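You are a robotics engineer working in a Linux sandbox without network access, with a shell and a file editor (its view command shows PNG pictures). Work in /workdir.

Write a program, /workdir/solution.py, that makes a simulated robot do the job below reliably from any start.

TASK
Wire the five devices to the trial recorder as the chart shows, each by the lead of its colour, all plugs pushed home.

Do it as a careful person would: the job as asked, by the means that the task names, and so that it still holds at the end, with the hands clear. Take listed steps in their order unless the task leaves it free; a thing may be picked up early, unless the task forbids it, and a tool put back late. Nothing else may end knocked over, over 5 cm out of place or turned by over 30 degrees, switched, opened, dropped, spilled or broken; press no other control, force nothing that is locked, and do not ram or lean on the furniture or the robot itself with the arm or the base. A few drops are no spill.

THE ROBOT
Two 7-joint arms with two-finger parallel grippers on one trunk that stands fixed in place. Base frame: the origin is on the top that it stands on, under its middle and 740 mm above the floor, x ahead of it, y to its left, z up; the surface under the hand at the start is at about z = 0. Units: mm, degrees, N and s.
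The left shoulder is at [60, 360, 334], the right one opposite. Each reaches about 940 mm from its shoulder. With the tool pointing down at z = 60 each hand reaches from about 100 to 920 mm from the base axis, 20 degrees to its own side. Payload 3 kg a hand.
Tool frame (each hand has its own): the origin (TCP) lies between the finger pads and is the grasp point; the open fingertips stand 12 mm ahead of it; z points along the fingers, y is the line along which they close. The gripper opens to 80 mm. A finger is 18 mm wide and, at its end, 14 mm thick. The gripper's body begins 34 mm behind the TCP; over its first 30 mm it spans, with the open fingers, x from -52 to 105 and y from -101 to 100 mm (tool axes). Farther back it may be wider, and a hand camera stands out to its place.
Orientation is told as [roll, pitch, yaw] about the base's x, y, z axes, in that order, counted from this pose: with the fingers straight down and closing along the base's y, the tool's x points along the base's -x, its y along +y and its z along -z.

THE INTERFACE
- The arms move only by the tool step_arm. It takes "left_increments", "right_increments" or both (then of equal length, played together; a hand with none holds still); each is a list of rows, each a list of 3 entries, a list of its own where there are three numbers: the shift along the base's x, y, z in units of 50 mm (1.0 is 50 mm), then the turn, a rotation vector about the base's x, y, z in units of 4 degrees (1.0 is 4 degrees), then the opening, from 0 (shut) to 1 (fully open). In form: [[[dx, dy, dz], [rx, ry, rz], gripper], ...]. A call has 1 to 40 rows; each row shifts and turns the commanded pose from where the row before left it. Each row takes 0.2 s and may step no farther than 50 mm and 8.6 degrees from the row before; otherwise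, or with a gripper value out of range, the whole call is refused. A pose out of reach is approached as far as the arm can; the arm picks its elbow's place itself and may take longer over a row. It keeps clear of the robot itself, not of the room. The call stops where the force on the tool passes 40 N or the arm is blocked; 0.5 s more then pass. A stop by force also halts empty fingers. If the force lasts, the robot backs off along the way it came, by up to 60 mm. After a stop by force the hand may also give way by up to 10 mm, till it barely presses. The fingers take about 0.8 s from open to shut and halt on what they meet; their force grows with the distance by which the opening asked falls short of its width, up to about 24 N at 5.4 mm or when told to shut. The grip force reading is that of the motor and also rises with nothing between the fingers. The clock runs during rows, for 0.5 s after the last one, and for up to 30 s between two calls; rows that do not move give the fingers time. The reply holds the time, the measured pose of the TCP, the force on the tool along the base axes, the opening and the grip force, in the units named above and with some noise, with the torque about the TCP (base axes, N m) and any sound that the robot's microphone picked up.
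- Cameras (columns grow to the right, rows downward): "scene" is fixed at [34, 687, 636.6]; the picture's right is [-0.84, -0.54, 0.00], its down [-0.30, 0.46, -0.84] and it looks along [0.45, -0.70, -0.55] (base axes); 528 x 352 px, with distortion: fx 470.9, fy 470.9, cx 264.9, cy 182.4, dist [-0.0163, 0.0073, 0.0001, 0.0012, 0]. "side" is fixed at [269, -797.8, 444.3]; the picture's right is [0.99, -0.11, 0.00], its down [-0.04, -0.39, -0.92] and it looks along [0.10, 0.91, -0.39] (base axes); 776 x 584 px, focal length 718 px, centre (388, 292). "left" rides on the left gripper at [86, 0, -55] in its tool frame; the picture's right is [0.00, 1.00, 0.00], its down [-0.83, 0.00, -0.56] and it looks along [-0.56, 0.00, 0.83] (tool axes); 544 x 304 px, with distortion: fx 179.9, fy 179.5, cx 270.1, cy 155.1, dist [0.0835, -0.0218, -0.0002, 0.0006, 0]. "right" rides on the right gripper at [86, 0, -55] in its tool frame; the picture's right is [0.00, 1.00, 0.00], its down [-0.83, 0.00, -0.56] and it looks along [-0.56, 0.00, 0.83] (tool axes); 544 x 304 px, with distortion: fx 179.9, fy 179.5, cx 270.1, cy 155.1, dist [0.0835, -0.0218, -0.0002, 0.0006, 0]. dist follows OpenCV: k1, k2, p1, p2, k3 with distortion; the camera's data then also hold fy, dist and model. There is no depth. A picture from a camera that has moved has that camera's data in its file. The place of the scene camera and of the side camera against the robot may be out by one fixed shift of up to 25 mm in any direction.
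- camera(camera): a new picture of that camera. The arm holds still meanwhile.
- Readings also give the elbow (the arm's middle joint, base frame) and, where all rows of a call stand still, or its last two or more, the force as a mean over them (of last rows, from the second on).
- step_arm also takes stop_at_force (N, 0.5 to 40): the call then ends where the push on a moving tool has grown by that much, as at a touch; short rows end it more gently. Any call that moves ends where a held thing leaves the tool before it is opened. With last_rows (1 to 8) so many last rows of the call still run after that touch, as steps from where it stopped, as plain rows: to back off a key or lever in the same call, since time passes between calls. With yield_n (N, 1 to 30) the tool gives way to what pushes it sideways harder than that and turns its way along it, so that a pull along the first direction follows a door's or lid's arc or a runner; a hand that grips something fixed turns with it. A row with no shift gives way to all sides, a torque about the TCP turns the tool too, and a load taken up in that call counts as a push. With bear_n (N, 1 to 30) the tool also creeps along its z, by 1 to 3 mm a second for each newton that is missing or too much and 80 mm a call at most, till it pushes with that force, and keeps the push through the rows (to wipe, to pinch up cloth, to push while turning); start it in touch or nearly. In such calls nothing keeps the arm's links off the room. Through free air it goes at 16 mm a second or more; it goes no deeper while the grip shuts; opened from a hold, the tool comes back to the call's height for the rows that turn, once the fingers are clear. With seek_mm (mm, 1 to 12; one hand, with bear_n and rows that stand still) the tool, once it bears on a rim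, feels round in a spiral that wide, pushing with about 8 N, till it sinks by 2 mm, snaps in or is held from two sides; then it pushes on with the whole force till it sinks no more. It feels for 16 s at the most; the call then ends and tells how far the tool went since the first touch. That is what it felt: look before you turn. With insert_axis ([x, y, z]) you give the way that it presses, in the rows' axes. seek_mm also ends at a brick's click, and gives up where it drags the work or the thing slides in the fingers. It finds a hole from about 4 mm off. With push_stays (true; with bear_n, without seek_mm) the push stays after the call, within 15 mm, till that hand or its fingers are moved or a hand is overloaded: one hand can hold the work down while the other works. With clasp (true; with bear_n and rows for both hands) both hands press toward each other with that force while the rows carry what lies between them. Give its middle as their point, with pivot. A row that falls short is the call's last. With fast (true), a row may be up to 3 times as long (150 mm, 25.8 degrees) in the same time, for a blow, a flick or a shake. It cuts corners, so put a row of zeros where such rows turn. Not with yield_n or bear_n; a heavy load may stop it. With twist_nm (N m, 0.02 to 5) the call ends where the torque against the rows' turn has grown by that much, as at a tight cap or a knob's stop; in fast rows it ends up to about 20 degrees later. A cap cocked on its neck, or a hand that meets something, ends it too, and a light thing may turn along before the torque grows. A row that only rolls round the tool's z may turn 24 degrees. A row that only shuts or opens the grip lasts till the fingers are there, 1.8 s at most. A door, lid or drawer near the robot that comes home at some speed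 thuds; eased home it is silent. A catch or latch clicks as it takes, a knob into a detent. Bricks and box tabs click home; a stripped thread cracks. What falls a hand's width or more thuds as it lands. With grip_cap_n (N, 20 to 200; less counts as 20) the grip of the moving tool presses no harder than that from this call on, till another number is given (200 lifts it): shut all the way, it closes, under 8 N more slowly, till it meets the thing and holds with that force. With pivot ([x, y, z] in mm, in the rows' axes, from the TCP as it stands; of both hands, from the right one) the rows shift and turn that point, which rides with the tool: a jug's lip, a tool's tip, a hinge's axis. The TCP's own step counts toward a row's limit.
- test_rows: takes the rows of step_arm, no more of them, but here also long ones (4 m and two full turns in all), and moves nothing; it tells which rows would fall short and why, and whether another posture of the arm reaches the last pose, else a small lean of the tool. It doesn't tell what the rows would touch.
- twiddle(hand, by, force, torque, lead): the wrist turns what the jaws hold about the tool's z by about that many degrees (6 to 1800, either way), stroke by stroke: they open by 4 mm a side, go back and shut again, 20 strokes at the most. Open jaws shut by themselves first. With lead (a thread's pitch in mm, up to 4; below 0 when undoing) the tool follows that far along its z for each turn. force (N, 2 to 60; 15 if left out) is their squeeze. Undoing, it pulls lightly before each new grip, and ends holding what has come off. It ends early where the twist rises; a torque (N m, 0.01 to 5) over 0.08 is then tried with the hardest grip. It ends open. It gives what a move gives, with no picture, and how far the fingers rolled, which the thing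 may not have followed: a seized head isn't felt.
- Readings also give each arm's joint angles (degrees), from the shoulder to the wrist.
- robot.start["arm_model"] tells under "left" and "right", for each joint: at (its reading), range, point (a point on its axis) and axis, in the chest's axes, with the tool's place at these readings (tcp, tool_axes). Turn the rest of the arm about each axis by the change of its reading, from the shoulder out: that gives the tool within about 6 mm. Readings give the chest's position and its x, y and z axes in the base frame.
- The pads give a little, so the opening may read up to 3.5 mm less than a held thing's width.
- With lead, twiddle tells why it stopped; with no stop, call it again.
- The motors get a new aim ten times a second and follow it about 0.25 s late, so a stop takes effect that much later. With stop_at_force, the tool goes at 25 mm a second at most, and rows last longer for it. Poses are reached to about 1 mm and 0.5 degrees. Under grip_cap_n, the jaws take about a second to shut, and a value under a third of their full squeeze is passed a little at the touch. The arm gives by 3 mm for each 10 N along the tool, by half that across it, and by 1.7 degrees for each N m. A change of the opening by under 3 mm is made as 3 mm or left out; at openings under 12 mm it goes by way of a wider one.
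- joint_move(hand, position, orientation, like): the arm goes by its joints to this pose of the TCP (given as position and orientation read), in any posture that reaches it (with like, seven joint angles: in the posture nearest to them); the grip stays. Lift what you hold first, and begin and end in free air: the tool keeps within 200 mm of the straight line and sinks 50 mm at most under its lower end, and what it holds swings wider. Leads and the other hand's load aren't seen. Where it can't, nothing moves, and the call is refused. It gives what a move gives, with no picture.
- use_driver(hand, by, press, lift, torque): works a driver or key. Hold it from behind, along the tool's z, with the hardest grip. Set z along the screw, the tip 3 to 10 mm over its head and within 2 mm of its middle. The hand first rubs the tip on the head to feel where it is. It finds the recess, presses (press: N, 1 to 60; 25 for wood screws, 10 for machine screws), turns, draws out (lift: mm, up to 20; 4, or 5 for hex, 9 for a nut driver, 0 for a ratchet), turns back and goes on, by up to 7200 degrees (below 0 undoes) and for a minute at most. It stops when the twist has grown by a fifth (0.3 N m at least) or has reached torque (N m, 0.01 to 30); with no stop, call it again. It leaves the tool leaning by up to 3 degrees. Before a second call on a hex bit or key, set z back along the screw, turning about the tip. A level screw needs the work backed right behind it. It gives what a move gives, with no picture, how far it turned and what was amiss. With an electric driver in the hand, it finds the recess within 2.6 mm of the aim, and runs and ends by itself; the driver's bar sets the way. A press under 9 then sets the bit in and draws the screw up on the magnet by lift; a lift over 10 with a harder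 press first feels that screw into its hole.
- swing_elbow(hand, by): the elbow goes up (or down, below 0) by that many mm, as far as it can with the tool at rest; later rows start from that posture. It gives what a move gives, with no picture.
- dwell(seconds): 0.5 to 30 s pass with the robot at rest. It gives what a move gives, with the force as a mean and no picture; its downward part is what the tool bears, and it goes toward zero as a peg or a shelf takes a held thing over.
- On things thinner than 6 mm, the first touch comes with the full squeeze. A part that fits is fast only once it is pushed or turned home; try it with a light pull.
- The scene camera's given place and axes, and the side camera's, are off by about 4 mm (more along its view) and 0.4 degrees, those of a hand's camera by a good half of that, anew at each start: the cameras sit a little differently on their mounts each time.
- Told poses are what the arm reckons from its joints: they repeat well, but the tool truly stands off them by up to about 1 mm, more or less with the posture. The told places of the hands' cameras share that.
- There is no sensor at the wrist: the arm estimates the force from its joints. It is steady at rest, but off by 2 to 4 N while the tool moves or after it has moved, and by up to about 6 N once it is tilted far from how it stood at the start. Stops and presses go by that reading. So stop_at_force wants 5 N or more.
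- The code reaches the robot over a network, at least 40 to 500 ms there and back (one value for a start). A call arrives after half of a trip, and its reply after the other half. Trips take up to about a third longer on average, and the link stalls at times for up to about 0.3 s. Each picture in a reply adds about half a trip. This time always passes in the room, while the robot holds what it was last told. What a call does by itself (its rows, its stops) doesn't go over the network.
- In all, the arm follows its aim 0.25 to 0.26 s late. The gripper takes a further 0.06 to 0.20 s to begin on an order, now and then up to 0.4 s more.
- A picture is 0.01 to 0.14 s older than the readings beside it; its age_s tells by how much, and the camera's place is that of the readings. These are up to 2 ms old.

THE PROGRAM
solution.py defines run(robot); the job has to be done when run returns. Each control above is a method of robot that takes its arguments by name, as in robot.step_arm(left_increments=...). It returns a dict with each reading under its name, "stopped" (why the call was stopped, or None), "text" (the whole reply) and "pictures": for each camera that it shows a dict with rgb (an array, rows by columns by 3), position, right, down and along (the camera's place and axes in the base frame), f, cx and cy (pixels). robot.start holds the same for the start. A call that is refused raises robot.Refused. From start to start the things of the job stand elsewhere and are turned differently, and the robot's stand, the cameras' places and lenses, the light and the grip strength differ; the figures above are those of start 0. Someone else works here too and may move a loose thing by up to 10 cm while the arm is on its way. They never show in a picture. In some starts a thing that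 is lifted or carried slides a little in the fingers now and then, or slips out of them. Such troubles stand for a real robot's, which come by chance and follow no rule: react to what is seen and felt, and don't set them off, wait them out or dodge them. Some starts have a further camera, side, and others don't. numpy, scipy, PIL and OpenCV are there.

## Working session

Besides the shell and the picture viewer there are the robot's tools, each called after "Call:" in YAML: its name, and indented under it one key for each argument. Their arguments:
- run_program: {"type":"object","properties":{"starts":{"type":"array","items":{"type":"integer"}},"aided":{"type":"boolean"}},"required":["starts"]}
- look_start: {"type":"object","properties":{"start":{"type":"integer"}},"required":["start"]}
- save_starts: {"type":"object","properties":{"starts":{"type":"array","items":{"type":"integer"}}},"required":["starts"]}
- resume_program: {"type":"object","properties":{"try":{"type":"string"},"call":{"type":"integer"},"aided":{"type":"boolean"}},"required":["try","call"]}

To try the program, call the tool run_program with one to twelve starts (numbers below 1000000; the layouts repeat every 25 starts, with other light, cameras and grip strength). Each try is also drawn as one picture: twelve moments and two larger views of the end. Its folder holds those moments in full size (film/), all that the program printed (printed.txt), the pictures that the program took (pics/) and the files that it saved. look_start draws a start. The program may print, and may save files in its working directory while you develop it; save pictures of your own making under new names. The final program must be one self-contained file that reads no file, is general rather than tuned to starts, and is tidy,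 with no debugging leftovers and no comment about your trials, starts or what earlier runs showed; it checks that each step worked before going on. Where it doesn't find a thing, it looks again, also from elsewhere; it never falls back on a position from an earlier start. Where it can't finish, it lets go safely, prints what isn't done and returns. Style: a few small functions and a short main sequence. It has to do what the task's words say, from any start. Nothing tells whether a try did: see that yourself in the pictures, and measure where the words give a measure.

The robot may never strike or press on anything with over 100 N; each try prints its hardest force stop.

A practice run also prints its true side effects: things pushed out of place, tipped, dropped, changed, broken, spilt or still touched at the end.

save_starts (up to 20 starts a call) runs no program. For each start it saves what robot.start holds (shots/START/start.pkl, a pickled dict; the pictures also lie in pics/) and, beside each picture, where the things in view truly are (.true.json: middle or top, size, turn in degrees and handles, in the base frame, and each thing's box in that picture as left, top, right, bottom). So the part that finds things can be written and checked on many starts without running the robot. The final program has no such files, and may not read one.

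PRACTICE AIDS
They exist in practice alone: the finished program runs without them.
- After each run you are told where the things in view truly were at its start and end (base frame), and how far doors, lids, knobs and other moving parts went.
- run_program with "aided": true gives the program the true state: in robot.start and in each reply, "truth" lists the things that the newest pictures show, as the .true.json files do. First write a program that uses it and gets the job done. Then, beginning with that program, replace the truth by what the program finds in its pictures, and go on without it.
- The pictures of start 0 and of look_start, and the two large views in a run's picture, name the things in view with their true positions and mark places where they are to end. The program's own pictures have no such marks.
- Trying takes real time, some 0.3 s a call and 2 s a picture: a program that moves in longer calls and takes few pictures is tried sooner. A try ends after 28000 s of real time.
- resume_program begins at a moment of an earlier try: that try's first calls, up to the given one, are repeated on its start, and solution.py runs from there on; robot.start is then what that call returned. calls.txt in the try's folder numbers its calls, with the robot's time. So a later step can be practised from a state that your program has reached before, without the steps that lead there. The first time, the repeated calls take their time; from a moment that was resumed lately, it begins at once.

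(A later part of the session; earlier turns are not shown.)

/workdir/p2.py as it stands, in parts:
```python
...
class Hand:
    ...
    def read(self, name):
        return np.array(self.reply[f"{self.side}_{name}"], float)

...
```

View /workdir/v/a.png

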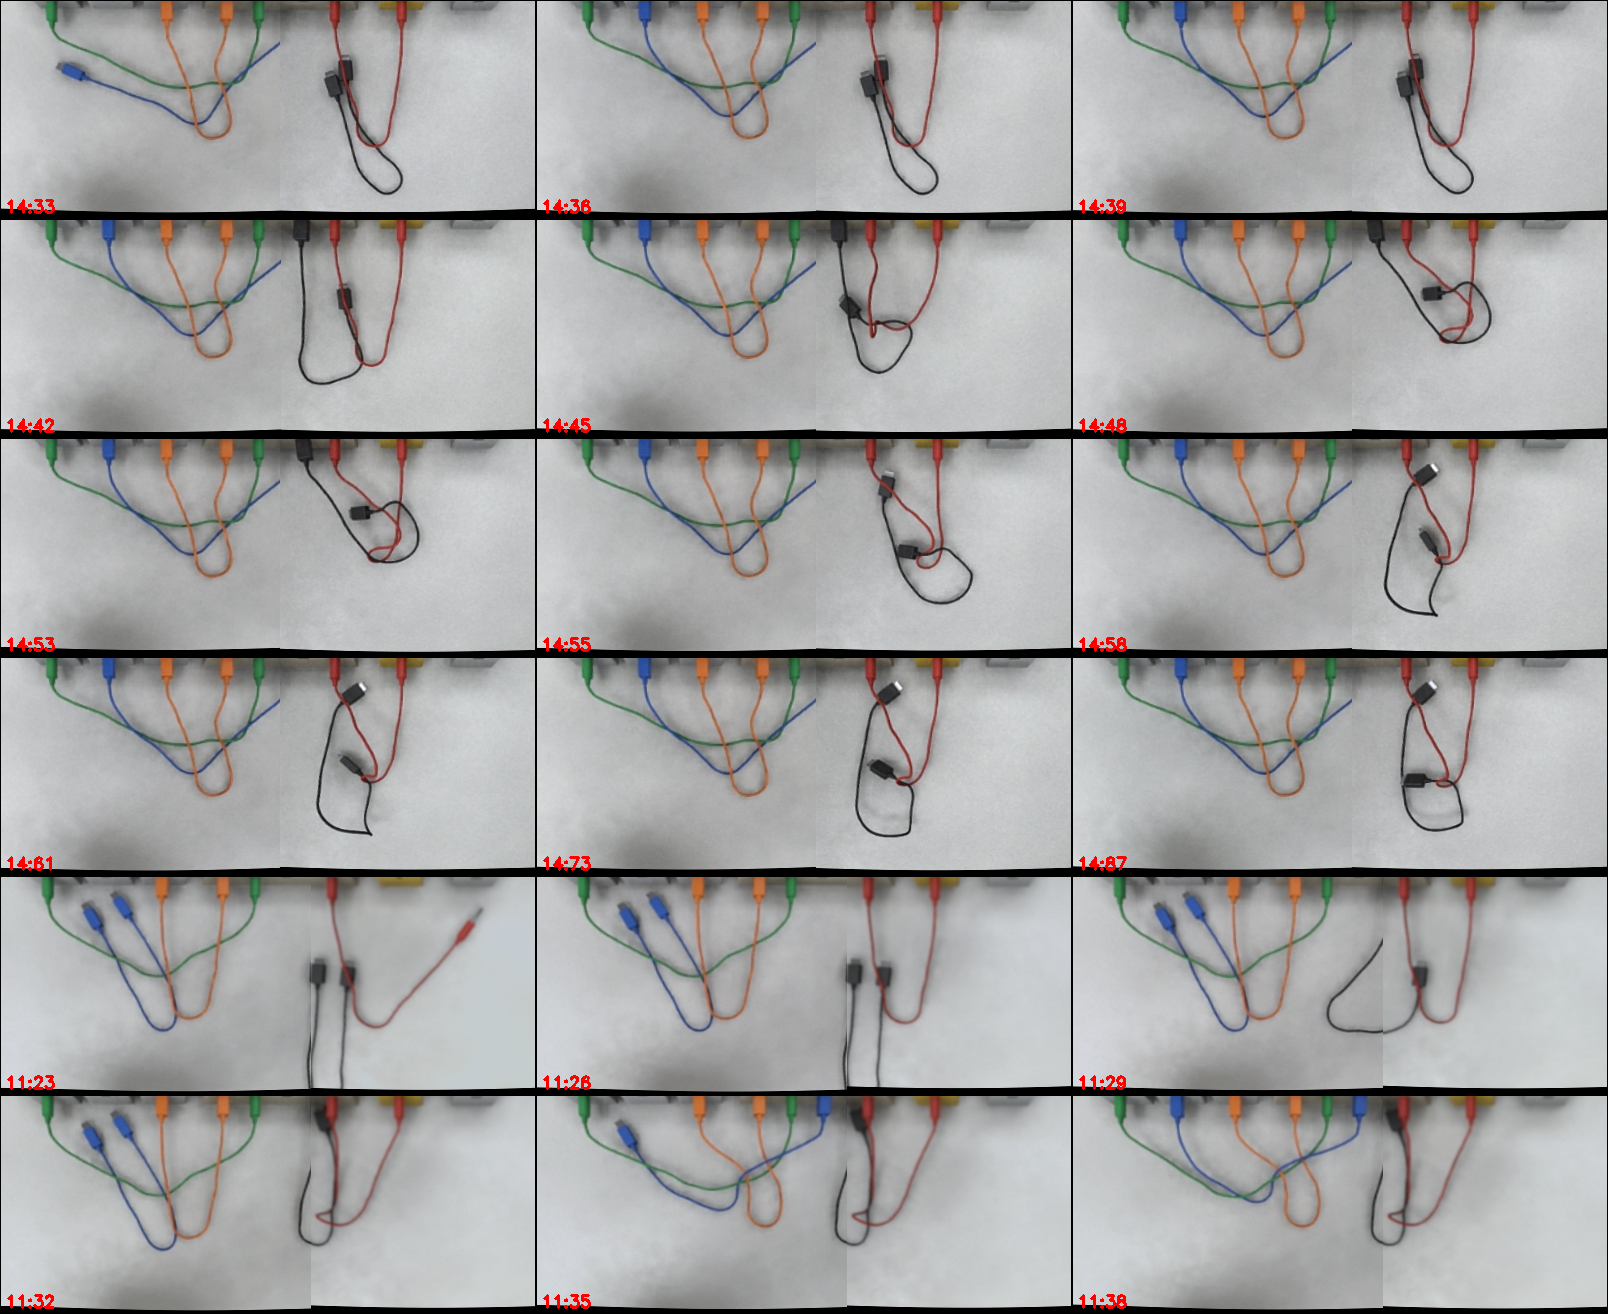

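```bash
cd /workdir && for s in 10 12 11 13 4 6; do echo == $s; grep -B3 "plug_in False" runs/017_start$s/dev.txt | grep -v "^ take\|^--\|back" | cut -c1-210; done; echo; grep -h -B8 "plug_in True" runs/017_start{0,1,5,7}/dev.txt | grep -A8 "w 20\.[0-9].*sank\|w 20\.[0-9].*seek" | cut -c1-150 | head -70
```

```text
== 10
   .t514 (478.9,-48.8,43.9) F (1.2,1.6,0.7) w 20.1  
   .t523 (485.7,-49.0,44.7) F (2.9,0.2,-1.2) w 20.1  stopped in row 2 (right hand): it sank and bears again, or is held fro
 plug_in False seated at (493.3,-48.4,43.6) NOT HOME
   .t572 (468.7,-48.5,44.4) F (0.5,1.3,0.5) w 20.1  
   .t583 (474.2,-49.2,45.8) F (-2.2,2.7,0.7) w 20.1  stopped in row 2 (right hand): it sank and bears again, or is held fro
   .t584 (474.2,-49.3,45.8) F (-0.2,2.6,0.3) w 20.1  
 plug_in False seated at (483.3,-48.4,43.8) NOT HOME
   .t636 (464.1,-49.2,46.0) F (-0.7,1.7,1.7) w 19.8  
   .t637 (464.2,-48.2,46.1) F (-0.5,2.4,2.6) w 19.8  
   .t648 (469.4,-47.0,45.1) F (0.8,0.6,0.6) w 19.8  stopped in row 2 (right hand): it sank and bears again, or is held fro
 plug_in False seated at (479.3,-48.4,45.7) NOT HOME
== 12
   .t348 (477.5,-309.9,43.4) F (-1.3,-2.2,0.3) w 20.0  
   .t356 (485.3,-310.5,44.4) F (-0.9,-0.6,0.6) w 20.0  stopped in row 2 (right hand): it sank and bears again, or is held fro
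   .t357 (485.3,-310.5,44.4) F (-1.1,0.2,0.6) w 20.0  
 plug_in False seated at (492.6,-310.6,43.6) NOT HOME
== 11
   .t460 (478.6,-259.5,43.6) F (-1.4,-0.8,0.2) w 20.3  
   .t470 (484.9,-260.3,44.1) F (-1.4,-0.8,1.4) w 20.3  stopped in row 2 (right hand): it sank and bears again, or is held fro
   .t472 (484.9,-260.3,44.2) F (-1.1,-0.7,1.4) w 20.3  
 plug_in False seated at (493.2,-259.8,43.7) NOT HOME
== 13
   .t1021 (421.5,-73.8,86.3) F (-1.6,0.8,-1.4) w 16.2  stopped in row 7 (right hand): the force on the tool passed its limit 
 plug_in False seated at (492.2,-4.3,44.8) NOT HOME
   .t1075 (450.8,-409.9,74.5) F (-2.5,0.3,0.9) w 20.2  
   .t1088 (503.5,-408.9,76.3) F (-3.6,0.7,-0.2) w 20.2  stopped in row 2 (right hand): it sank and bears again, or is held fro
   .t1089 (502.6,-408.9,76.4) F (-1.2,-0.3,-0.2) w 20.2  
 plug_in False seated at (478.6,-410.3,45.2) NOT HOME
== 4
== 6

   .t84 (485.0,-309.0,47.3) F (-3.0,-2.5,0.3) w 20.2  stopped in row 2 (right hand): it sank and bears again, or is held fro
   .t85 (485.1,-309.1,47.4) F (-12.7,-0.2,2.0) w 20.2  
   .t87 (487.7,-309.7,47.1) F (-11.2,0.1,1.6) w 20.2 snap 
   .t88 (487.7,-309.7,47.0) F (-0.4,-0.2,-2.0) w 20.2  
 plug_in True seated at (489.3,-310.5,45.3) HOME
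--
 * back15
 take True 20.2
   .t145 (473.4,-48.6,45.4) F (-2.3,-2.0,-0.2) w 20.2  
   .t156 (483.1,-46.9,45.3) F (-4.9,-2.8,0.6) w 20.2  stopped in row 2 (right hand): it sank and bears again, or is held fro
   .t158 (483.1,-47.0,45.4) F (-12.4,-2.3,1.9) w 20.2  
   .t159 (483.2,-47.0,45.6) F (-18.2,-2.6,0.6) w 20.2  
   .t161 (487.1,-47.5,45.5) F (-14.6,-1.4,-0.5) w 20.2 snap 
   .t162 (487.0,-47.5,45.5) F (-1.4,-0.1,-2.9) w 20.2  
 plug_in True seated at (488.1,-48.5,45.5) HOME
--
   .t221 (456.9,-96.8,41.5) F (-4.4,-1.4,0.7) w 13.9  
   .t228 (483.0,-96.4,42.1) F (-4.3,-0.7,0.2) w 13.9  stopped in row 2 (right hand): it sank and bears again, or is held fro
--
   .t393 (483.7,1.2,46.0) F (-1.0,-0.4,-1.0) w 20.0  stopped in row 2 (right hand): it sank and bears again, or is held fro
   .t395 (483.7,1.2,46.0) F (-6.3,-1.4,0.5) w 20.0  
   .t396 (484.0,1.2,46.1) F (-12.4,-0.6,1.8) w 20.0  
   .t397 (488.0,1.6,46.0) F (-8.4,-1.5,1.6) w 20.0 snap 
   .t398 (488.0,1.5,46.0) F (-1.2,1.1,-0.7) w 20.0  
 plug_in True seated at (487.0,2.0,45.4) HOME
--
   grip (334.4,-111.4,16.7) w 20.2 F (-0.9,-2.3,7.1)
 * back32
--
   .t452 (488.6,-260.6,46.0) F (-1.4,-0.1,-0.6) w 20.2  stopped in row 2 (right hand): it sank and bears again, or is held fro
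   .t454 (488.6,-260.6,46.1) F (-7.7,0.2,1.6) w 20.2  
   .t455 (491.1,-260.6,46.3) F (-8.3,-0.6,1.2) w 20.2 snap 
   .t456 (491.2,-260.6,46.2) F (-0.9,-0.2,-0.9) w 20.2  
 plug_in True seated at (492.0,-260.0,45.5) HOME
--
   .t492 (455.3,-45.1,43.8) F (0.9,0.3,-0.9) w 13.6  
   .t497 (482.1,-46.4,43.8) F (-2.5,-0.4,-0.5) w 13.6  stopped in row 2 (right hand): it sank and bears again, or is held fro
   .t498 (482.1,-46.3,43.8) F (-8.3,-1.1,0.8) w 13.6  
--
   .t65 (486.9,-310.7,43.0) F (-2.1,-1.5,1.6) w 20.0  stopped in row 2 (right hand): it sank and bears again, or is held fro
   .t66 (486.9,-310.8,43.0) F (-8.1,0.0,3.5) w 20.0  
   .t68 (487.2,-310.7,43.2) F (-15.2,-1.3,3.5) w 20.0  
   .t69 (491.2,-310.7,42.8) F (-10.8,1.8,1.4) w 20.0 snap 
   .t70 (491.2,-310.7,42.8) F (-1.6,1.7,-1.4) w 20.0  
 plug_in True seated at (493.0,-310.5,43.4) HOME
--
  out dSCR:0.5
 plan right black (443.3,-161.3) yaw19 fit0.88 skew0 lean10 hold16 op34 c0 cost2069 -> recSCREEN
--
   .t124 (491.0,-48.7,46.3) F (-2.6,-0.4,-0.5) w 20.0 snap stopped in row 2 (right hand): it sank and bears again, or is held fro
   .t125 (491.0,-48.8,46.2) F (1.1,1.1,-1.3) w 20.0  
 plug_in True seated at (492.8,-48.5,44.6) HOME
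--
   grip (392.5,278.8,14.7) w 16.4 F (-0.9,-0.6,0.9)
 take True 16.4
   .t175 (474.6,-0.0,42.3) F (-1.8,0.3,0.0) w 16.4  
   .t179 (488.0,-0.4,42.9) F (-3.3,-0.2,0.3) w 16.4  stopped in row 2 (left hand): it sank and bears again, or is held from
   .t180 (488.0,-0.4,43.0) F (-9.2,1.4,1.8) w 16.4  
--
   .t306 (486.7,-309.8,44.2) F (-1.5,-4.5,-0.1) w 20.2  stopped in row 2 (right hand): it sank and bears again, or is held fro
   .t307 (486.7,-309.9,44.3) F (-8.7,-2.9,2.0) w 20.2  
   .t308 (489.5,-310.1,44.3) F (-9.4,-1.0,2.1) w 20.2  
   .t310 (490.9,-310.3,44.1) F (-8.8,0.2,-0.1) w 20.2 snap 
   .t311 (490.8,-310.3,44.1) F (-2.5,0.4,-2.1) w 20.2  
 plug_in True seated at (492.7,-310.7,43.5) HOME
--
   grip (429.4,-163.3,14.7) w 20.2 F (0.2,-2.5,0.4)
 take True 20.2
--
   .t360 (486.9,-47.3,43.7) F (-1.7,-5.7,-1.4) w 20.2  stopped in row 2 (right hand): it sank and bears again, or is held fro
```

```bash
cd /workdir && python sm.py '017_start10' '017_start12' '017_start13' 017_start4 017_start6 017_start0| cut -c1-170
```

```text
== runs/017_start10
  ok: recMIC devMIC recSTOP
p17 h3/3 r red (451,-279) y-29 s0 l22 h21 c4 devSTOP w13.6 ok unfold280
  ok: devHEAT recHEAT
p26 h6/6 r bla (336,-143) y-48 s0 l10 h16 c49 devSCREEN w20.1 ok unfold280
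p29 h7/7 r bla (439,77) y61 s0 l6 h124 c0 ~recSCREEN w2.5 back110 lay(396,-40) unfold280
p31 h7/7 r bla (395,-30) y80 s0 l10 h16 c0 recSCREEN w20.1 NOTIN lay(394,-30)
p34 h7/7 r bla (398,-30) y47 s0 l10 h26 c0 recSCREEN w20.1 NOTIN lay(396,-30) unfold280
p37 h7/7 r bla (396,-27) y43 s-12 l27 h26 c0 recSCREEN w19.8 NOTIN lay(394,-28) unfold280
  ok: recSCREEN recCAM devCAM
p49 h10/10
== runs/017_start12
  ok: recMIC devMIC devHEAT
p17 h3/3 l ora (449,-86) y-32 s0 l27 h21 c0 recHEAT w16.2 ok unfold280
  ok: recSCREEN
p23 h5/5 r bla (349,-135) y-65 s0 l10 h16 c0 devSCREEN w20.0 NOTIN lay(350,-136) unfold280
  ok: devSCREEN
p29 h6/6 r red (369,-233) y-29 s0 l10 h16 c12 recSTOP w13.6 back42 POP ok unfold280
p32 h6/6 r bla (487,-204) y-52 s50 l6 h64 c0 ~devSCREEN w2.2 lay(394,-224)
p35 h6/6 r red (351,-277) y-64 s0 l6 h54 c0 ~devSTOP w2.6 lay(326,-278) unfold280
p38 h6/6 r bla (388,-276) y-86 s0 l10 h16 c0 devSCREEN w20.0 ok unfold280
  ok: devSTOP
p44 h8/8 l blu (461,241) y32 s-12 l22 h16 c80 recCAM w16.2 ok unfold280
p47 h9/9 l blu (469,314) y57 s-50 l6 h54 c10 ~devCAM w2.6 !force(386,305,45) !force(393,299,73) w0.0 !force(383,310,51) !force(386,295,52) w0.0 lay(380,334)
p50 h8/9 !force(461,354,40) PRESS device MIC True
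p52 h9/9 l blu (468,355) y55 s-50 l6 h94 c1 ~devCAM w2.4 back90 lay(360,342)
p55 h9/9 l blu (480,242) y-4 s0 l22 h26 c0 devCAM w16.0 ok unfold280
p58 h10/10
== runs/017_start13
  ok: recMIC devMIC
p14 h2/2 r ora (457,-122) y26 s0 l22 h26 c0 devHEAT w16.2 NOSNAP
p17 h2/3 unfold300 !force(460,84,40) PRESS device HEAT False
p19 h2/3 PRESS device HEAT True
  ok: recHEAT
p24 h4/4 l blu (344,181) y33 s0 l22 h26 c9 devCAM w16.2 ok unfold280
p27 h5/5 l blu (371,141) y32 s0 l10 h16 c252 recCAM w16.2 back36 !force(349,128,20) !force(354,133,77) w3.1 !force(349,133,53) !force(345,128,51) w2.8 NOTAKE
p30 h5/5 r blu (409,77) y-31 s28 l10 h16 c105 recCAM w16.2 back36 ok POP THUD
p33 h4/4 r bla (367,-124) y18 s0 l10 h16 c0 recSCREEN w20.2 ok unfold280
p36 h5/5 r bla (387,-219) y-12 s0 l10 h16 c0 devSCREEN w20.2 ok unfold280
p39 h6/6 r ora (433,-224) y-56 s12 l27 h21 c6 recHEAT w13.4 TIP NOTAKE unfold280
p42 h6/6 r ora (414,-235) y-68 s28 l10 h16 c0 recHEAT w13.7 TIP NOTAKE unfold280
p45 h6/6 r ora (395,-245) y-65 s0 l10 h16 c0 recHEAT w13.7 TIP NOTAKE unfold280
p48 h6/6 r ora (480,-203) y-74 s0 l6 h114 c0 ~recHEAT !force(423,-129,16) w2.8 back100 lay(394,-120)
p50 h6/6 r red (396,-327) y15 s0 l10 h16 c96 recSTOP w13.7 ok unfold280
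p53 h7/7 r red (422,-368) y-32 s0 l16 h21 c246 devSTOP w13.7 back58 POP ok unfold280
p56 h7/7 views6 found9 l ora (405,-154) y-57 s12 l16 h26 c0 devHEAT w16.2 back24 ok
p63 h8/8 views6 found9 r ora (407,-220) y-36 s0 l10 h16 c781 recHEAT !force(406,-218,26) NOTAKE
p70 h8/8 views6 found9 r ora (406,-211) y-49 s0 l10 h16 c771 recHEAT w16.2 back36 !force(421,-73,86) NOTIN !force(390,-129,22) lay(392,-128)
p77 h8/8 r bla (410,-211) y-66 s0 l27 h26 c250 devSCREEN w20.2 back42 NOTIN lay(384,-292) unfold280
  ok: recHEAT
p83 h9/9 r bla (475,-388) y-55 s50 l6 h54 c0 ~devSCREEN w2.8 lay(394,-388) unfold280
p86 h9/9 r bla (372,-412) y-58 s0 l10 h16 c0 devSCREEN w20.2 ok unfold280
p89 h10/10
== runs/017_start4
  ok: recSCREEN
p11 h1/1 r bla (393,-223) y-33 s0 l10 h16 c187 devSCREEN w21.1 NOTAKE
  ok: devSCREEN*
p17 h2/2 views4 found10 l ora (456,13) y-17 s0 l16 h26 c0 devHEAT w16.3 ok
p22 h3/3 views4 found10 l ora (444,-31) y-29 s0 l22 h16 c0 recHEAT w16.3 ok
p27 h4/4 views4 found10 l blu (404,241) y-14 s0 l10 h16 c0 recCAM w16.3 ok unfold280
p32 h5/5 views4 found10 l blu (409,242) y65 s0 l22 h26 c0 devCAM w16.3 ok
p37 h6/6 views4 found10 l gre (343,36) y20 s-12 l10 h26 c237 recMIC w13.4 back62 !force(306,30,17) NOTAKE
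p42 h5/6 views4 found10 !force(463,45,40) PRESS recorder HEAT True
p46 h6/6 views6 found9 l gre (328,81) y22 s-12 l10 h26 c264 devMIC w13.8 back62 !force(294,74,17) NOTAKE
p53 h5/6 views4 found10 PRESS device HEAT True
p57 h6/6 views6 found9 l gre (337,33) y10 s-12 l10 h26 c213 recMIC w13.8 back62 POP !force(277,34,20) NOTAKE
p64 h4/5 views4 found10 PRESS device HEAT True
p68 h5/5 views6 found9 l ora (476,35) y-6 s0 l27 h16 c1 recHEAT w16.3 ok unfold280
p75 h6/6 views6 found9 l gre (313,33) y-1 s-12 l10 h21 c339 recMIC w13.8 back58 !force(288,39,18) NOTAKE
p82 h5/6 views6 found9 !force(462,45,40) PRESS recorder HEAT True
p88 h6/6 views6 found9 AIMFAIL r red (433,-309) yaw-67 hold74
p95 h6/6 views4 found10 l gre (300,34) y-11 s-12 l10 h26 c287 recMIC w13.4 back62 !force(288,40,17) !force(282,37,100) w0.0 NOTAKE
p100 h6/6 views6 found9 l gre (301,34) y-18 s0 l10 h16 c245 recMIC w13.8 back52 !force(288,38,17) NOTAKE
p107 h6/6 views4 found10 l gre (294,35) y-18 s-12 l10 h26 c294 recMIC !force(284,38,17) w14.1 back62 ok unfold280
p112 h7/7 views4 found10 l gre (303,96) y65 s0 l10 h16 c21 devMIC w14.1 ok unfold280
p117 h8/8 views4 found10 r red (433,-293) y-53 s0 l6 h84 c0 ~recSTOP w3.2 back102 POP lay(392,-226)
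p122 h7/7 r bla (429,-292) y-40 s0 l22 h16 c0 devSCREEN w20.2 ok unfold280
p125 h8/8 r red (368,-222) y-45 s0 l10 h21 c215 recSTOP w13.8 back58 POP ok unfold280
p128 h8/8 r red (373,-277) y-48 s0 l16 h21 c84 devSTOP w13.8 back26 ok unfold280
p131 h9/9 r bla (449,-305) y-35 s12 l16 h16 c0 devSCREEN w20.2 ok unfold280
p134 h10/10
== runs/017_start6
  ok: recSCREEN
p11 h1/1 r bla (459,-143) y21 s0 l22 h16 c0 devSCREEN w20.2 back20 ok unfold280
p14 h2/2 views6 found9 l blu (450,190) y24 s0 l22 h26 c0 devCAM w16.0 !force(476,269,54) w0.0 ok unfold280
p21 h3/3 views6 found9 l blu (472,148) y-6 s0 l27 h16 c0 recCAM w16.3 ok unfold280
p28 h4/4 views6 found9 l gre (310,54) y-6 s0 l10 h16 c225 devMIC w13.4 back50 ok
p35 h5/5 views6 found9 l gre (313,19) y-90 s0 l10 h16 c0 recMIC w13.8 ok
p42 h6/6 views6 found9 l ora (376,53) y-93 s0 l10 h16 c236 recHEAT w16.3 ok unfold280
p49 h7/7 views6 found9 l ora (331,64) y-123 s28 l10 h16 c0 ~devHEAT w16.3 lay(324,60) unfold280
p56 h7/7 views6 found9 l ora (331,32) y-51 s0 l16 h26 c0 devHEAT w16.3 ok unfold280
p63 h8/8 views6 found9 l red (331,-290) y-125 s28 l10 h16 c656 recSTOP w28.2 NOTAKE
p70 h8/8 views6 found9 AIMFAIL l red (328,-291) yaw-118 hold54
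p79 h8/8 views6 found9 AIMFAIL l red (328,-291) yaw-118 hold64
p88 h8/8 views6 found9 AIMFAIL l red (328,-291) yaw-118 hold74
p97 h8/8 views6 found9 l red (328,-292) y-118 s28 l16 h16 c642 recSTOP w28.2 !force(327,-289,15) NOTAKE
p104 h8/8 views6 found9 r red (336,-291) y-93 s12 l16 h21 c286 devSTOP !force(335,-284,27) NOTAKE
p111 h8/8 views6 found9 l red (323,-293) y-118 s28 l10 h16 c616 recSTOP w28.2 NOTAKE
p119 h8/8 views6 found9 l red (317,-289) y-100 s12 l10 h16 c282 recSTOP !force(320,-288,27) NOTAKE
p126 h8/8 views6 found9 l red (328,-291) y-79 s0 l10 h26 c779 recSTOP !force(327,-281,26) NOTAKE
p133 h8/8 views6 found9 l red (329,-291) y-80 s0 l6 h54 c4 ~recSTOP w2.9 back42 lay(388,-318)
p140 h8/8 r red (381,-332) y-25 s0 l10 h16 c0 recSTOP w13.8 ok unfold280
  ok: devSTOP
p146 h10/10
== runs/017_start0
p8 h0/0 r bla (452,-190) y-27 s0 l22 h16 c0 devSCREEN w20.2 ok unfold280
p11 h1/1 r bla (474,-152) y13 s0 l27 h16 c0 recSCREEN w20.2 back15 ok unfold280
  ok: recSTOP*
p17 h3/3 r red (369,-282) y-54 s0 l16 h26 c15 devSTOP w13.9 ok unfold280
  ok: devMIC*
p23 h5/5 l gre (393,190) y-35 s0 l10 h26 c360 recMIC w13.7 back62 ok unfold280
p26 h6/6 l ora (424,157) y-65 s12 l27 h26 c7 devHEAT w16.4 ok unfold280
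  ok: recHEAT*
p32 h8/8 views6 found10 l blu (461,263) y-12 s0 l22 h26 c0 devCAM w16.4 ok unfold280
p39 h9/9 r blu (422,215) y-20 s-12 l10 h26 c111 recCAM w16.4 back46 !force(377,243,82) NOTAKE
p42 h9/9 l blu (404,221) y-36 s0 l10 h16 c201 recCAM w16.4 back36 !force(376,244,75) NOTAKE unfold280
p45 h9/9 l blu (386,226) y-42 s28 l10 h16 c255 recCAM w16.4 back36 !force(362,233,20) !force(368,230,40) w3.4 !force(361,234,52) !force(365,228,54) w0.0 NOTAKE
p48 h9/9 l blu (381,210) y-38 s0 l10 h16 c253 recCAM w16.4 ok unfold280
p51 h10/10
```

```bash
cd /workdir && ls runs/017_start10; grep -n "seek" runs/017_start10/calls.txt | cut -c1-400 | head -4; grep -n "seek" runs/011_start4/*.txt | cut -c1-700 | head -8; sed -n '/pic40/,/pic43/p' runs/017_start10/dev.txt | cut -c1-160
```

```text
calls.txt
dev.pkl
dev.txt
film
film.png
pics
printed.txt
solution.py
runs/011_start4/printed.txt:15:seek [-2.9  0.5  1.2]
runs/011_start4/printed.txt:27:seek [-7.   1.2 -0.9]
SURVEY pic40 t677 home 7 filled 7 blu(338,260,29) blu(326,295,25) bla(399,-23,42)
  out dHEA:0.0 dMIC:0.5 dSCR:2.0 dSTO:0.0 rHEA:-2.5 rMIC:1.0 rSTO:2.5
 plan right black (399.1,-23.0) yaw42 fit0.88 skew0 lean10 hold16 op34 c0 cost1912 -> recSCREEN
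 aim pic42 right black (397.5,-24.3) yaw43 fit0.97 skew0 lean10 hold16 op34 c0 cost12 -> recSCREEN
   grip (396.3,-24.9,14.9) w 20.1 F (1.2,2.5,2.2)
 take True 20.1
   .t704 (478.5,-48.2,43.5) F (0.8,1.5,1.2) w 20.1  
   .t713 (487.9,-48.8,44.5) F (7.1,3.5,-2.1) w 20.1 snap stopped in row 2 (right hand): it sank and bears again, or is held fro
 plug_in True seated at (493.3,-48.4,43.7) HOME
SURVEY pic43 t726 home 8 filled 8 blu(338,260,29) blu(326,296,25)
```

```bash
cd /workdir && python - <<'EOF'
import glob,re
for f in sorted(glob.glob('runs/01[37]_*/dev.txt')):
    L=open(f).read().split('\n'); outs=[]; buf=[]
    for i,l in enumerate(L):
        if l.startswith('  out'): outs.append(dict(x.split(':') for x in l.split()[1:] if ':' in x)); buf=[]
        elif l.startswith('   .t'): buf.append(l)
        elif l.startswith(' PRESS') and outs:
            m=l.split(); k=m[1][0]+m[2][:3]
            nxt=[x for x in L[i:] if x.startswith('  out')]
            n=dict(x.split(':') for x in nxt[0].split()[1:] if ':' in x) if nxt else {}
            print(f[5:-8],k,'hist',[o.get(k) for o in outs if k in o][:1],[o.get(k) for o in outs[-2:]],'after',n.get(k),m[3],'SNAP' if any('snap' in b for b in buf) else '', [re.findall(r'\(([-\d.]+)',b)[:2] for b in buf][-6::2])
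EOF
```

```text
013_start0 rMIC hist ['-1.5'] ['0.5', '1.0'] after None True  [['463.0', '-4.7'], ['463.9', '-14.8'], ['465.7', '-25.8']]
013_start10 rMIC hist ['-2.0'] ['-1.0', '1.0'] after -1.5 True  [['462.2', '-9.6'], ['466.3', '-12.6'], ['466.7', '-26.8']]
013_start5 rHEA hist ['-2.0'] ['0.0', '1.0'] after -2.5 True  [['463.8', '-1.6'], ['465.4', '-11.2'], ['465.7', '-24.2']]
013_start5 rCAM hist ['3.5'] [None, '9.5'] after 5.5 False  [['460.4', '-9.7'], ['461.6', '-21.5'], ['462.0', '-32.4']]
013_start5 rCAM hist ['3.5'] ['9.5', '5.5'] after 4.5 True SNAP [['462.8', '-0.1'], ['464.2', '-7.9']]
013_start5 dCAM hist ['-0.5'] ['2.5', '3.0'] after -0.5 True  [['462.3', '-7.8'], ['465.6', '-13.1'], ['466.0', '-26.3']]
013_start5 rSCR hist ['2.0'] ['21.5', '21.5'] after 21.5 False  [['468.9', '-1.3']]
013_start5 rSCR hist ['2.0'] ['21.5', '21.5'] after None False  [['469.0', '-1.4']]
013_start6 dHEA hist ['3.5'] [None, '3.5'] after 0.5 True SNAP [['462.4', '0.4'], ['464.6', '-8.6']]
013_start7 dHEA hist ['-1.0'] ['0.5', '1.5'] after -0.5 True  [['463.4', '-5.3'], ['465.2', '-13.6'], ['465.2', '-27.6']]
013_start7 dHEA hist ['-1.0'] ['-0.5', '3.0'] after 0.5 True  [['462.4', '-6.7'], ['465.1', '-13.6'], ['465.8', '-27.9']]
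017_start12 dMIC hist ['-0.5'] ['-0.5', '4.0'] after -0.5 True  [['464.4', '-6.0'], ['466.2', '-13.3'], ['466.4', '-26.3']]
017_start13 dHEA hist ['7.0'] [None, '7.0'] after 0.0 False SNAP [['460.6', '-12.5'], ['461.5', '-22.9'], ['461.9', '-32.8']]
017_start13 dHEA hist ['7.0'] ['7.0', '0.0'] after 0.0 True  [['465.2', '-9.4'], ['465.2', '-21.1'], ['465.5', '-33.4']]
017_start2 rHEA hist ['-2.5'] ['-2.5', '9.0'] after -2.0 True  [['415.4', '-3.5'], ['415.8', '-15.1'], ['416.0', '-27.1']]
017_start2 rSCR hist ['1.0'] ['3.5', '1.5'] after 0.0 True  [['412.4', '-8.6'], ['415.1', '-15.3'], ['415.5', '-27.0']]
017_start2 rSTO hist ['-0.5'] ['-0.5', '-0.5'] after -0.5 True  [['415.4', '-6.9'], ['415.8', '-22.7']]
017_start2 dSTO hist ['-3.0'] ['-2.5', '-2.5'] after -3.5 True  [['415.3', '-10.6'], ['415.7', '-23.4']]
017_start2 dSCR hist ['-0.5'] ['0.0', '0.0'] after 0.0 True  [['415.3', '-7.5'], ['415.6', '-23.8']]
017_start2 dHEA hist ['-1.5'] ['-1.0', '1.0'] after -1.0 True  [['414.3', '-0.4'], ['415.4', '-12.5'], ['415.8', '-29.9']]
017_start2 dHEA hist ['-1.5'] ['-1.0', '3.5'] after -1.0 True  [['412.4', '2.1'], ['414.8', '-6.8'], ['415.6', '-20.2']]
017_start2 rMIC hist ['0.0'] ['1.5', '2.5'] after 0.0 True  [['413.6', '-7.5'], ['415.5', '-13.7'], ['415.8', '-26.2']]
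017_start4 rHEA hist ['-3.5'] ['-4.0', '0.0'] after -3.5 True  [['463.2', '-5.6'], ['464.9', '-13.7'], ['465.5', '-26.7']]
017_start4 dHEA hist ['-3.0'] ['-3.5', '1.0'] after -3.0 True  [['463.3', '-12.6'], ['465.3', '-23.9']]
017_start4 dHEA hist ['-3.0'] ['-3.0', '1.5'] after -2.0 True  [['463.0', '-12.3'], ['465.1', '-19.0'], ['465.5', '-32.6']]
017_start4 rHEA hist ['-3.5'] ['-4.0', '0.0'] after -2.5 True  [['462.8', '-5.1'], ['463.8', '-14.9'], ['465.4', '-24.0']]
```

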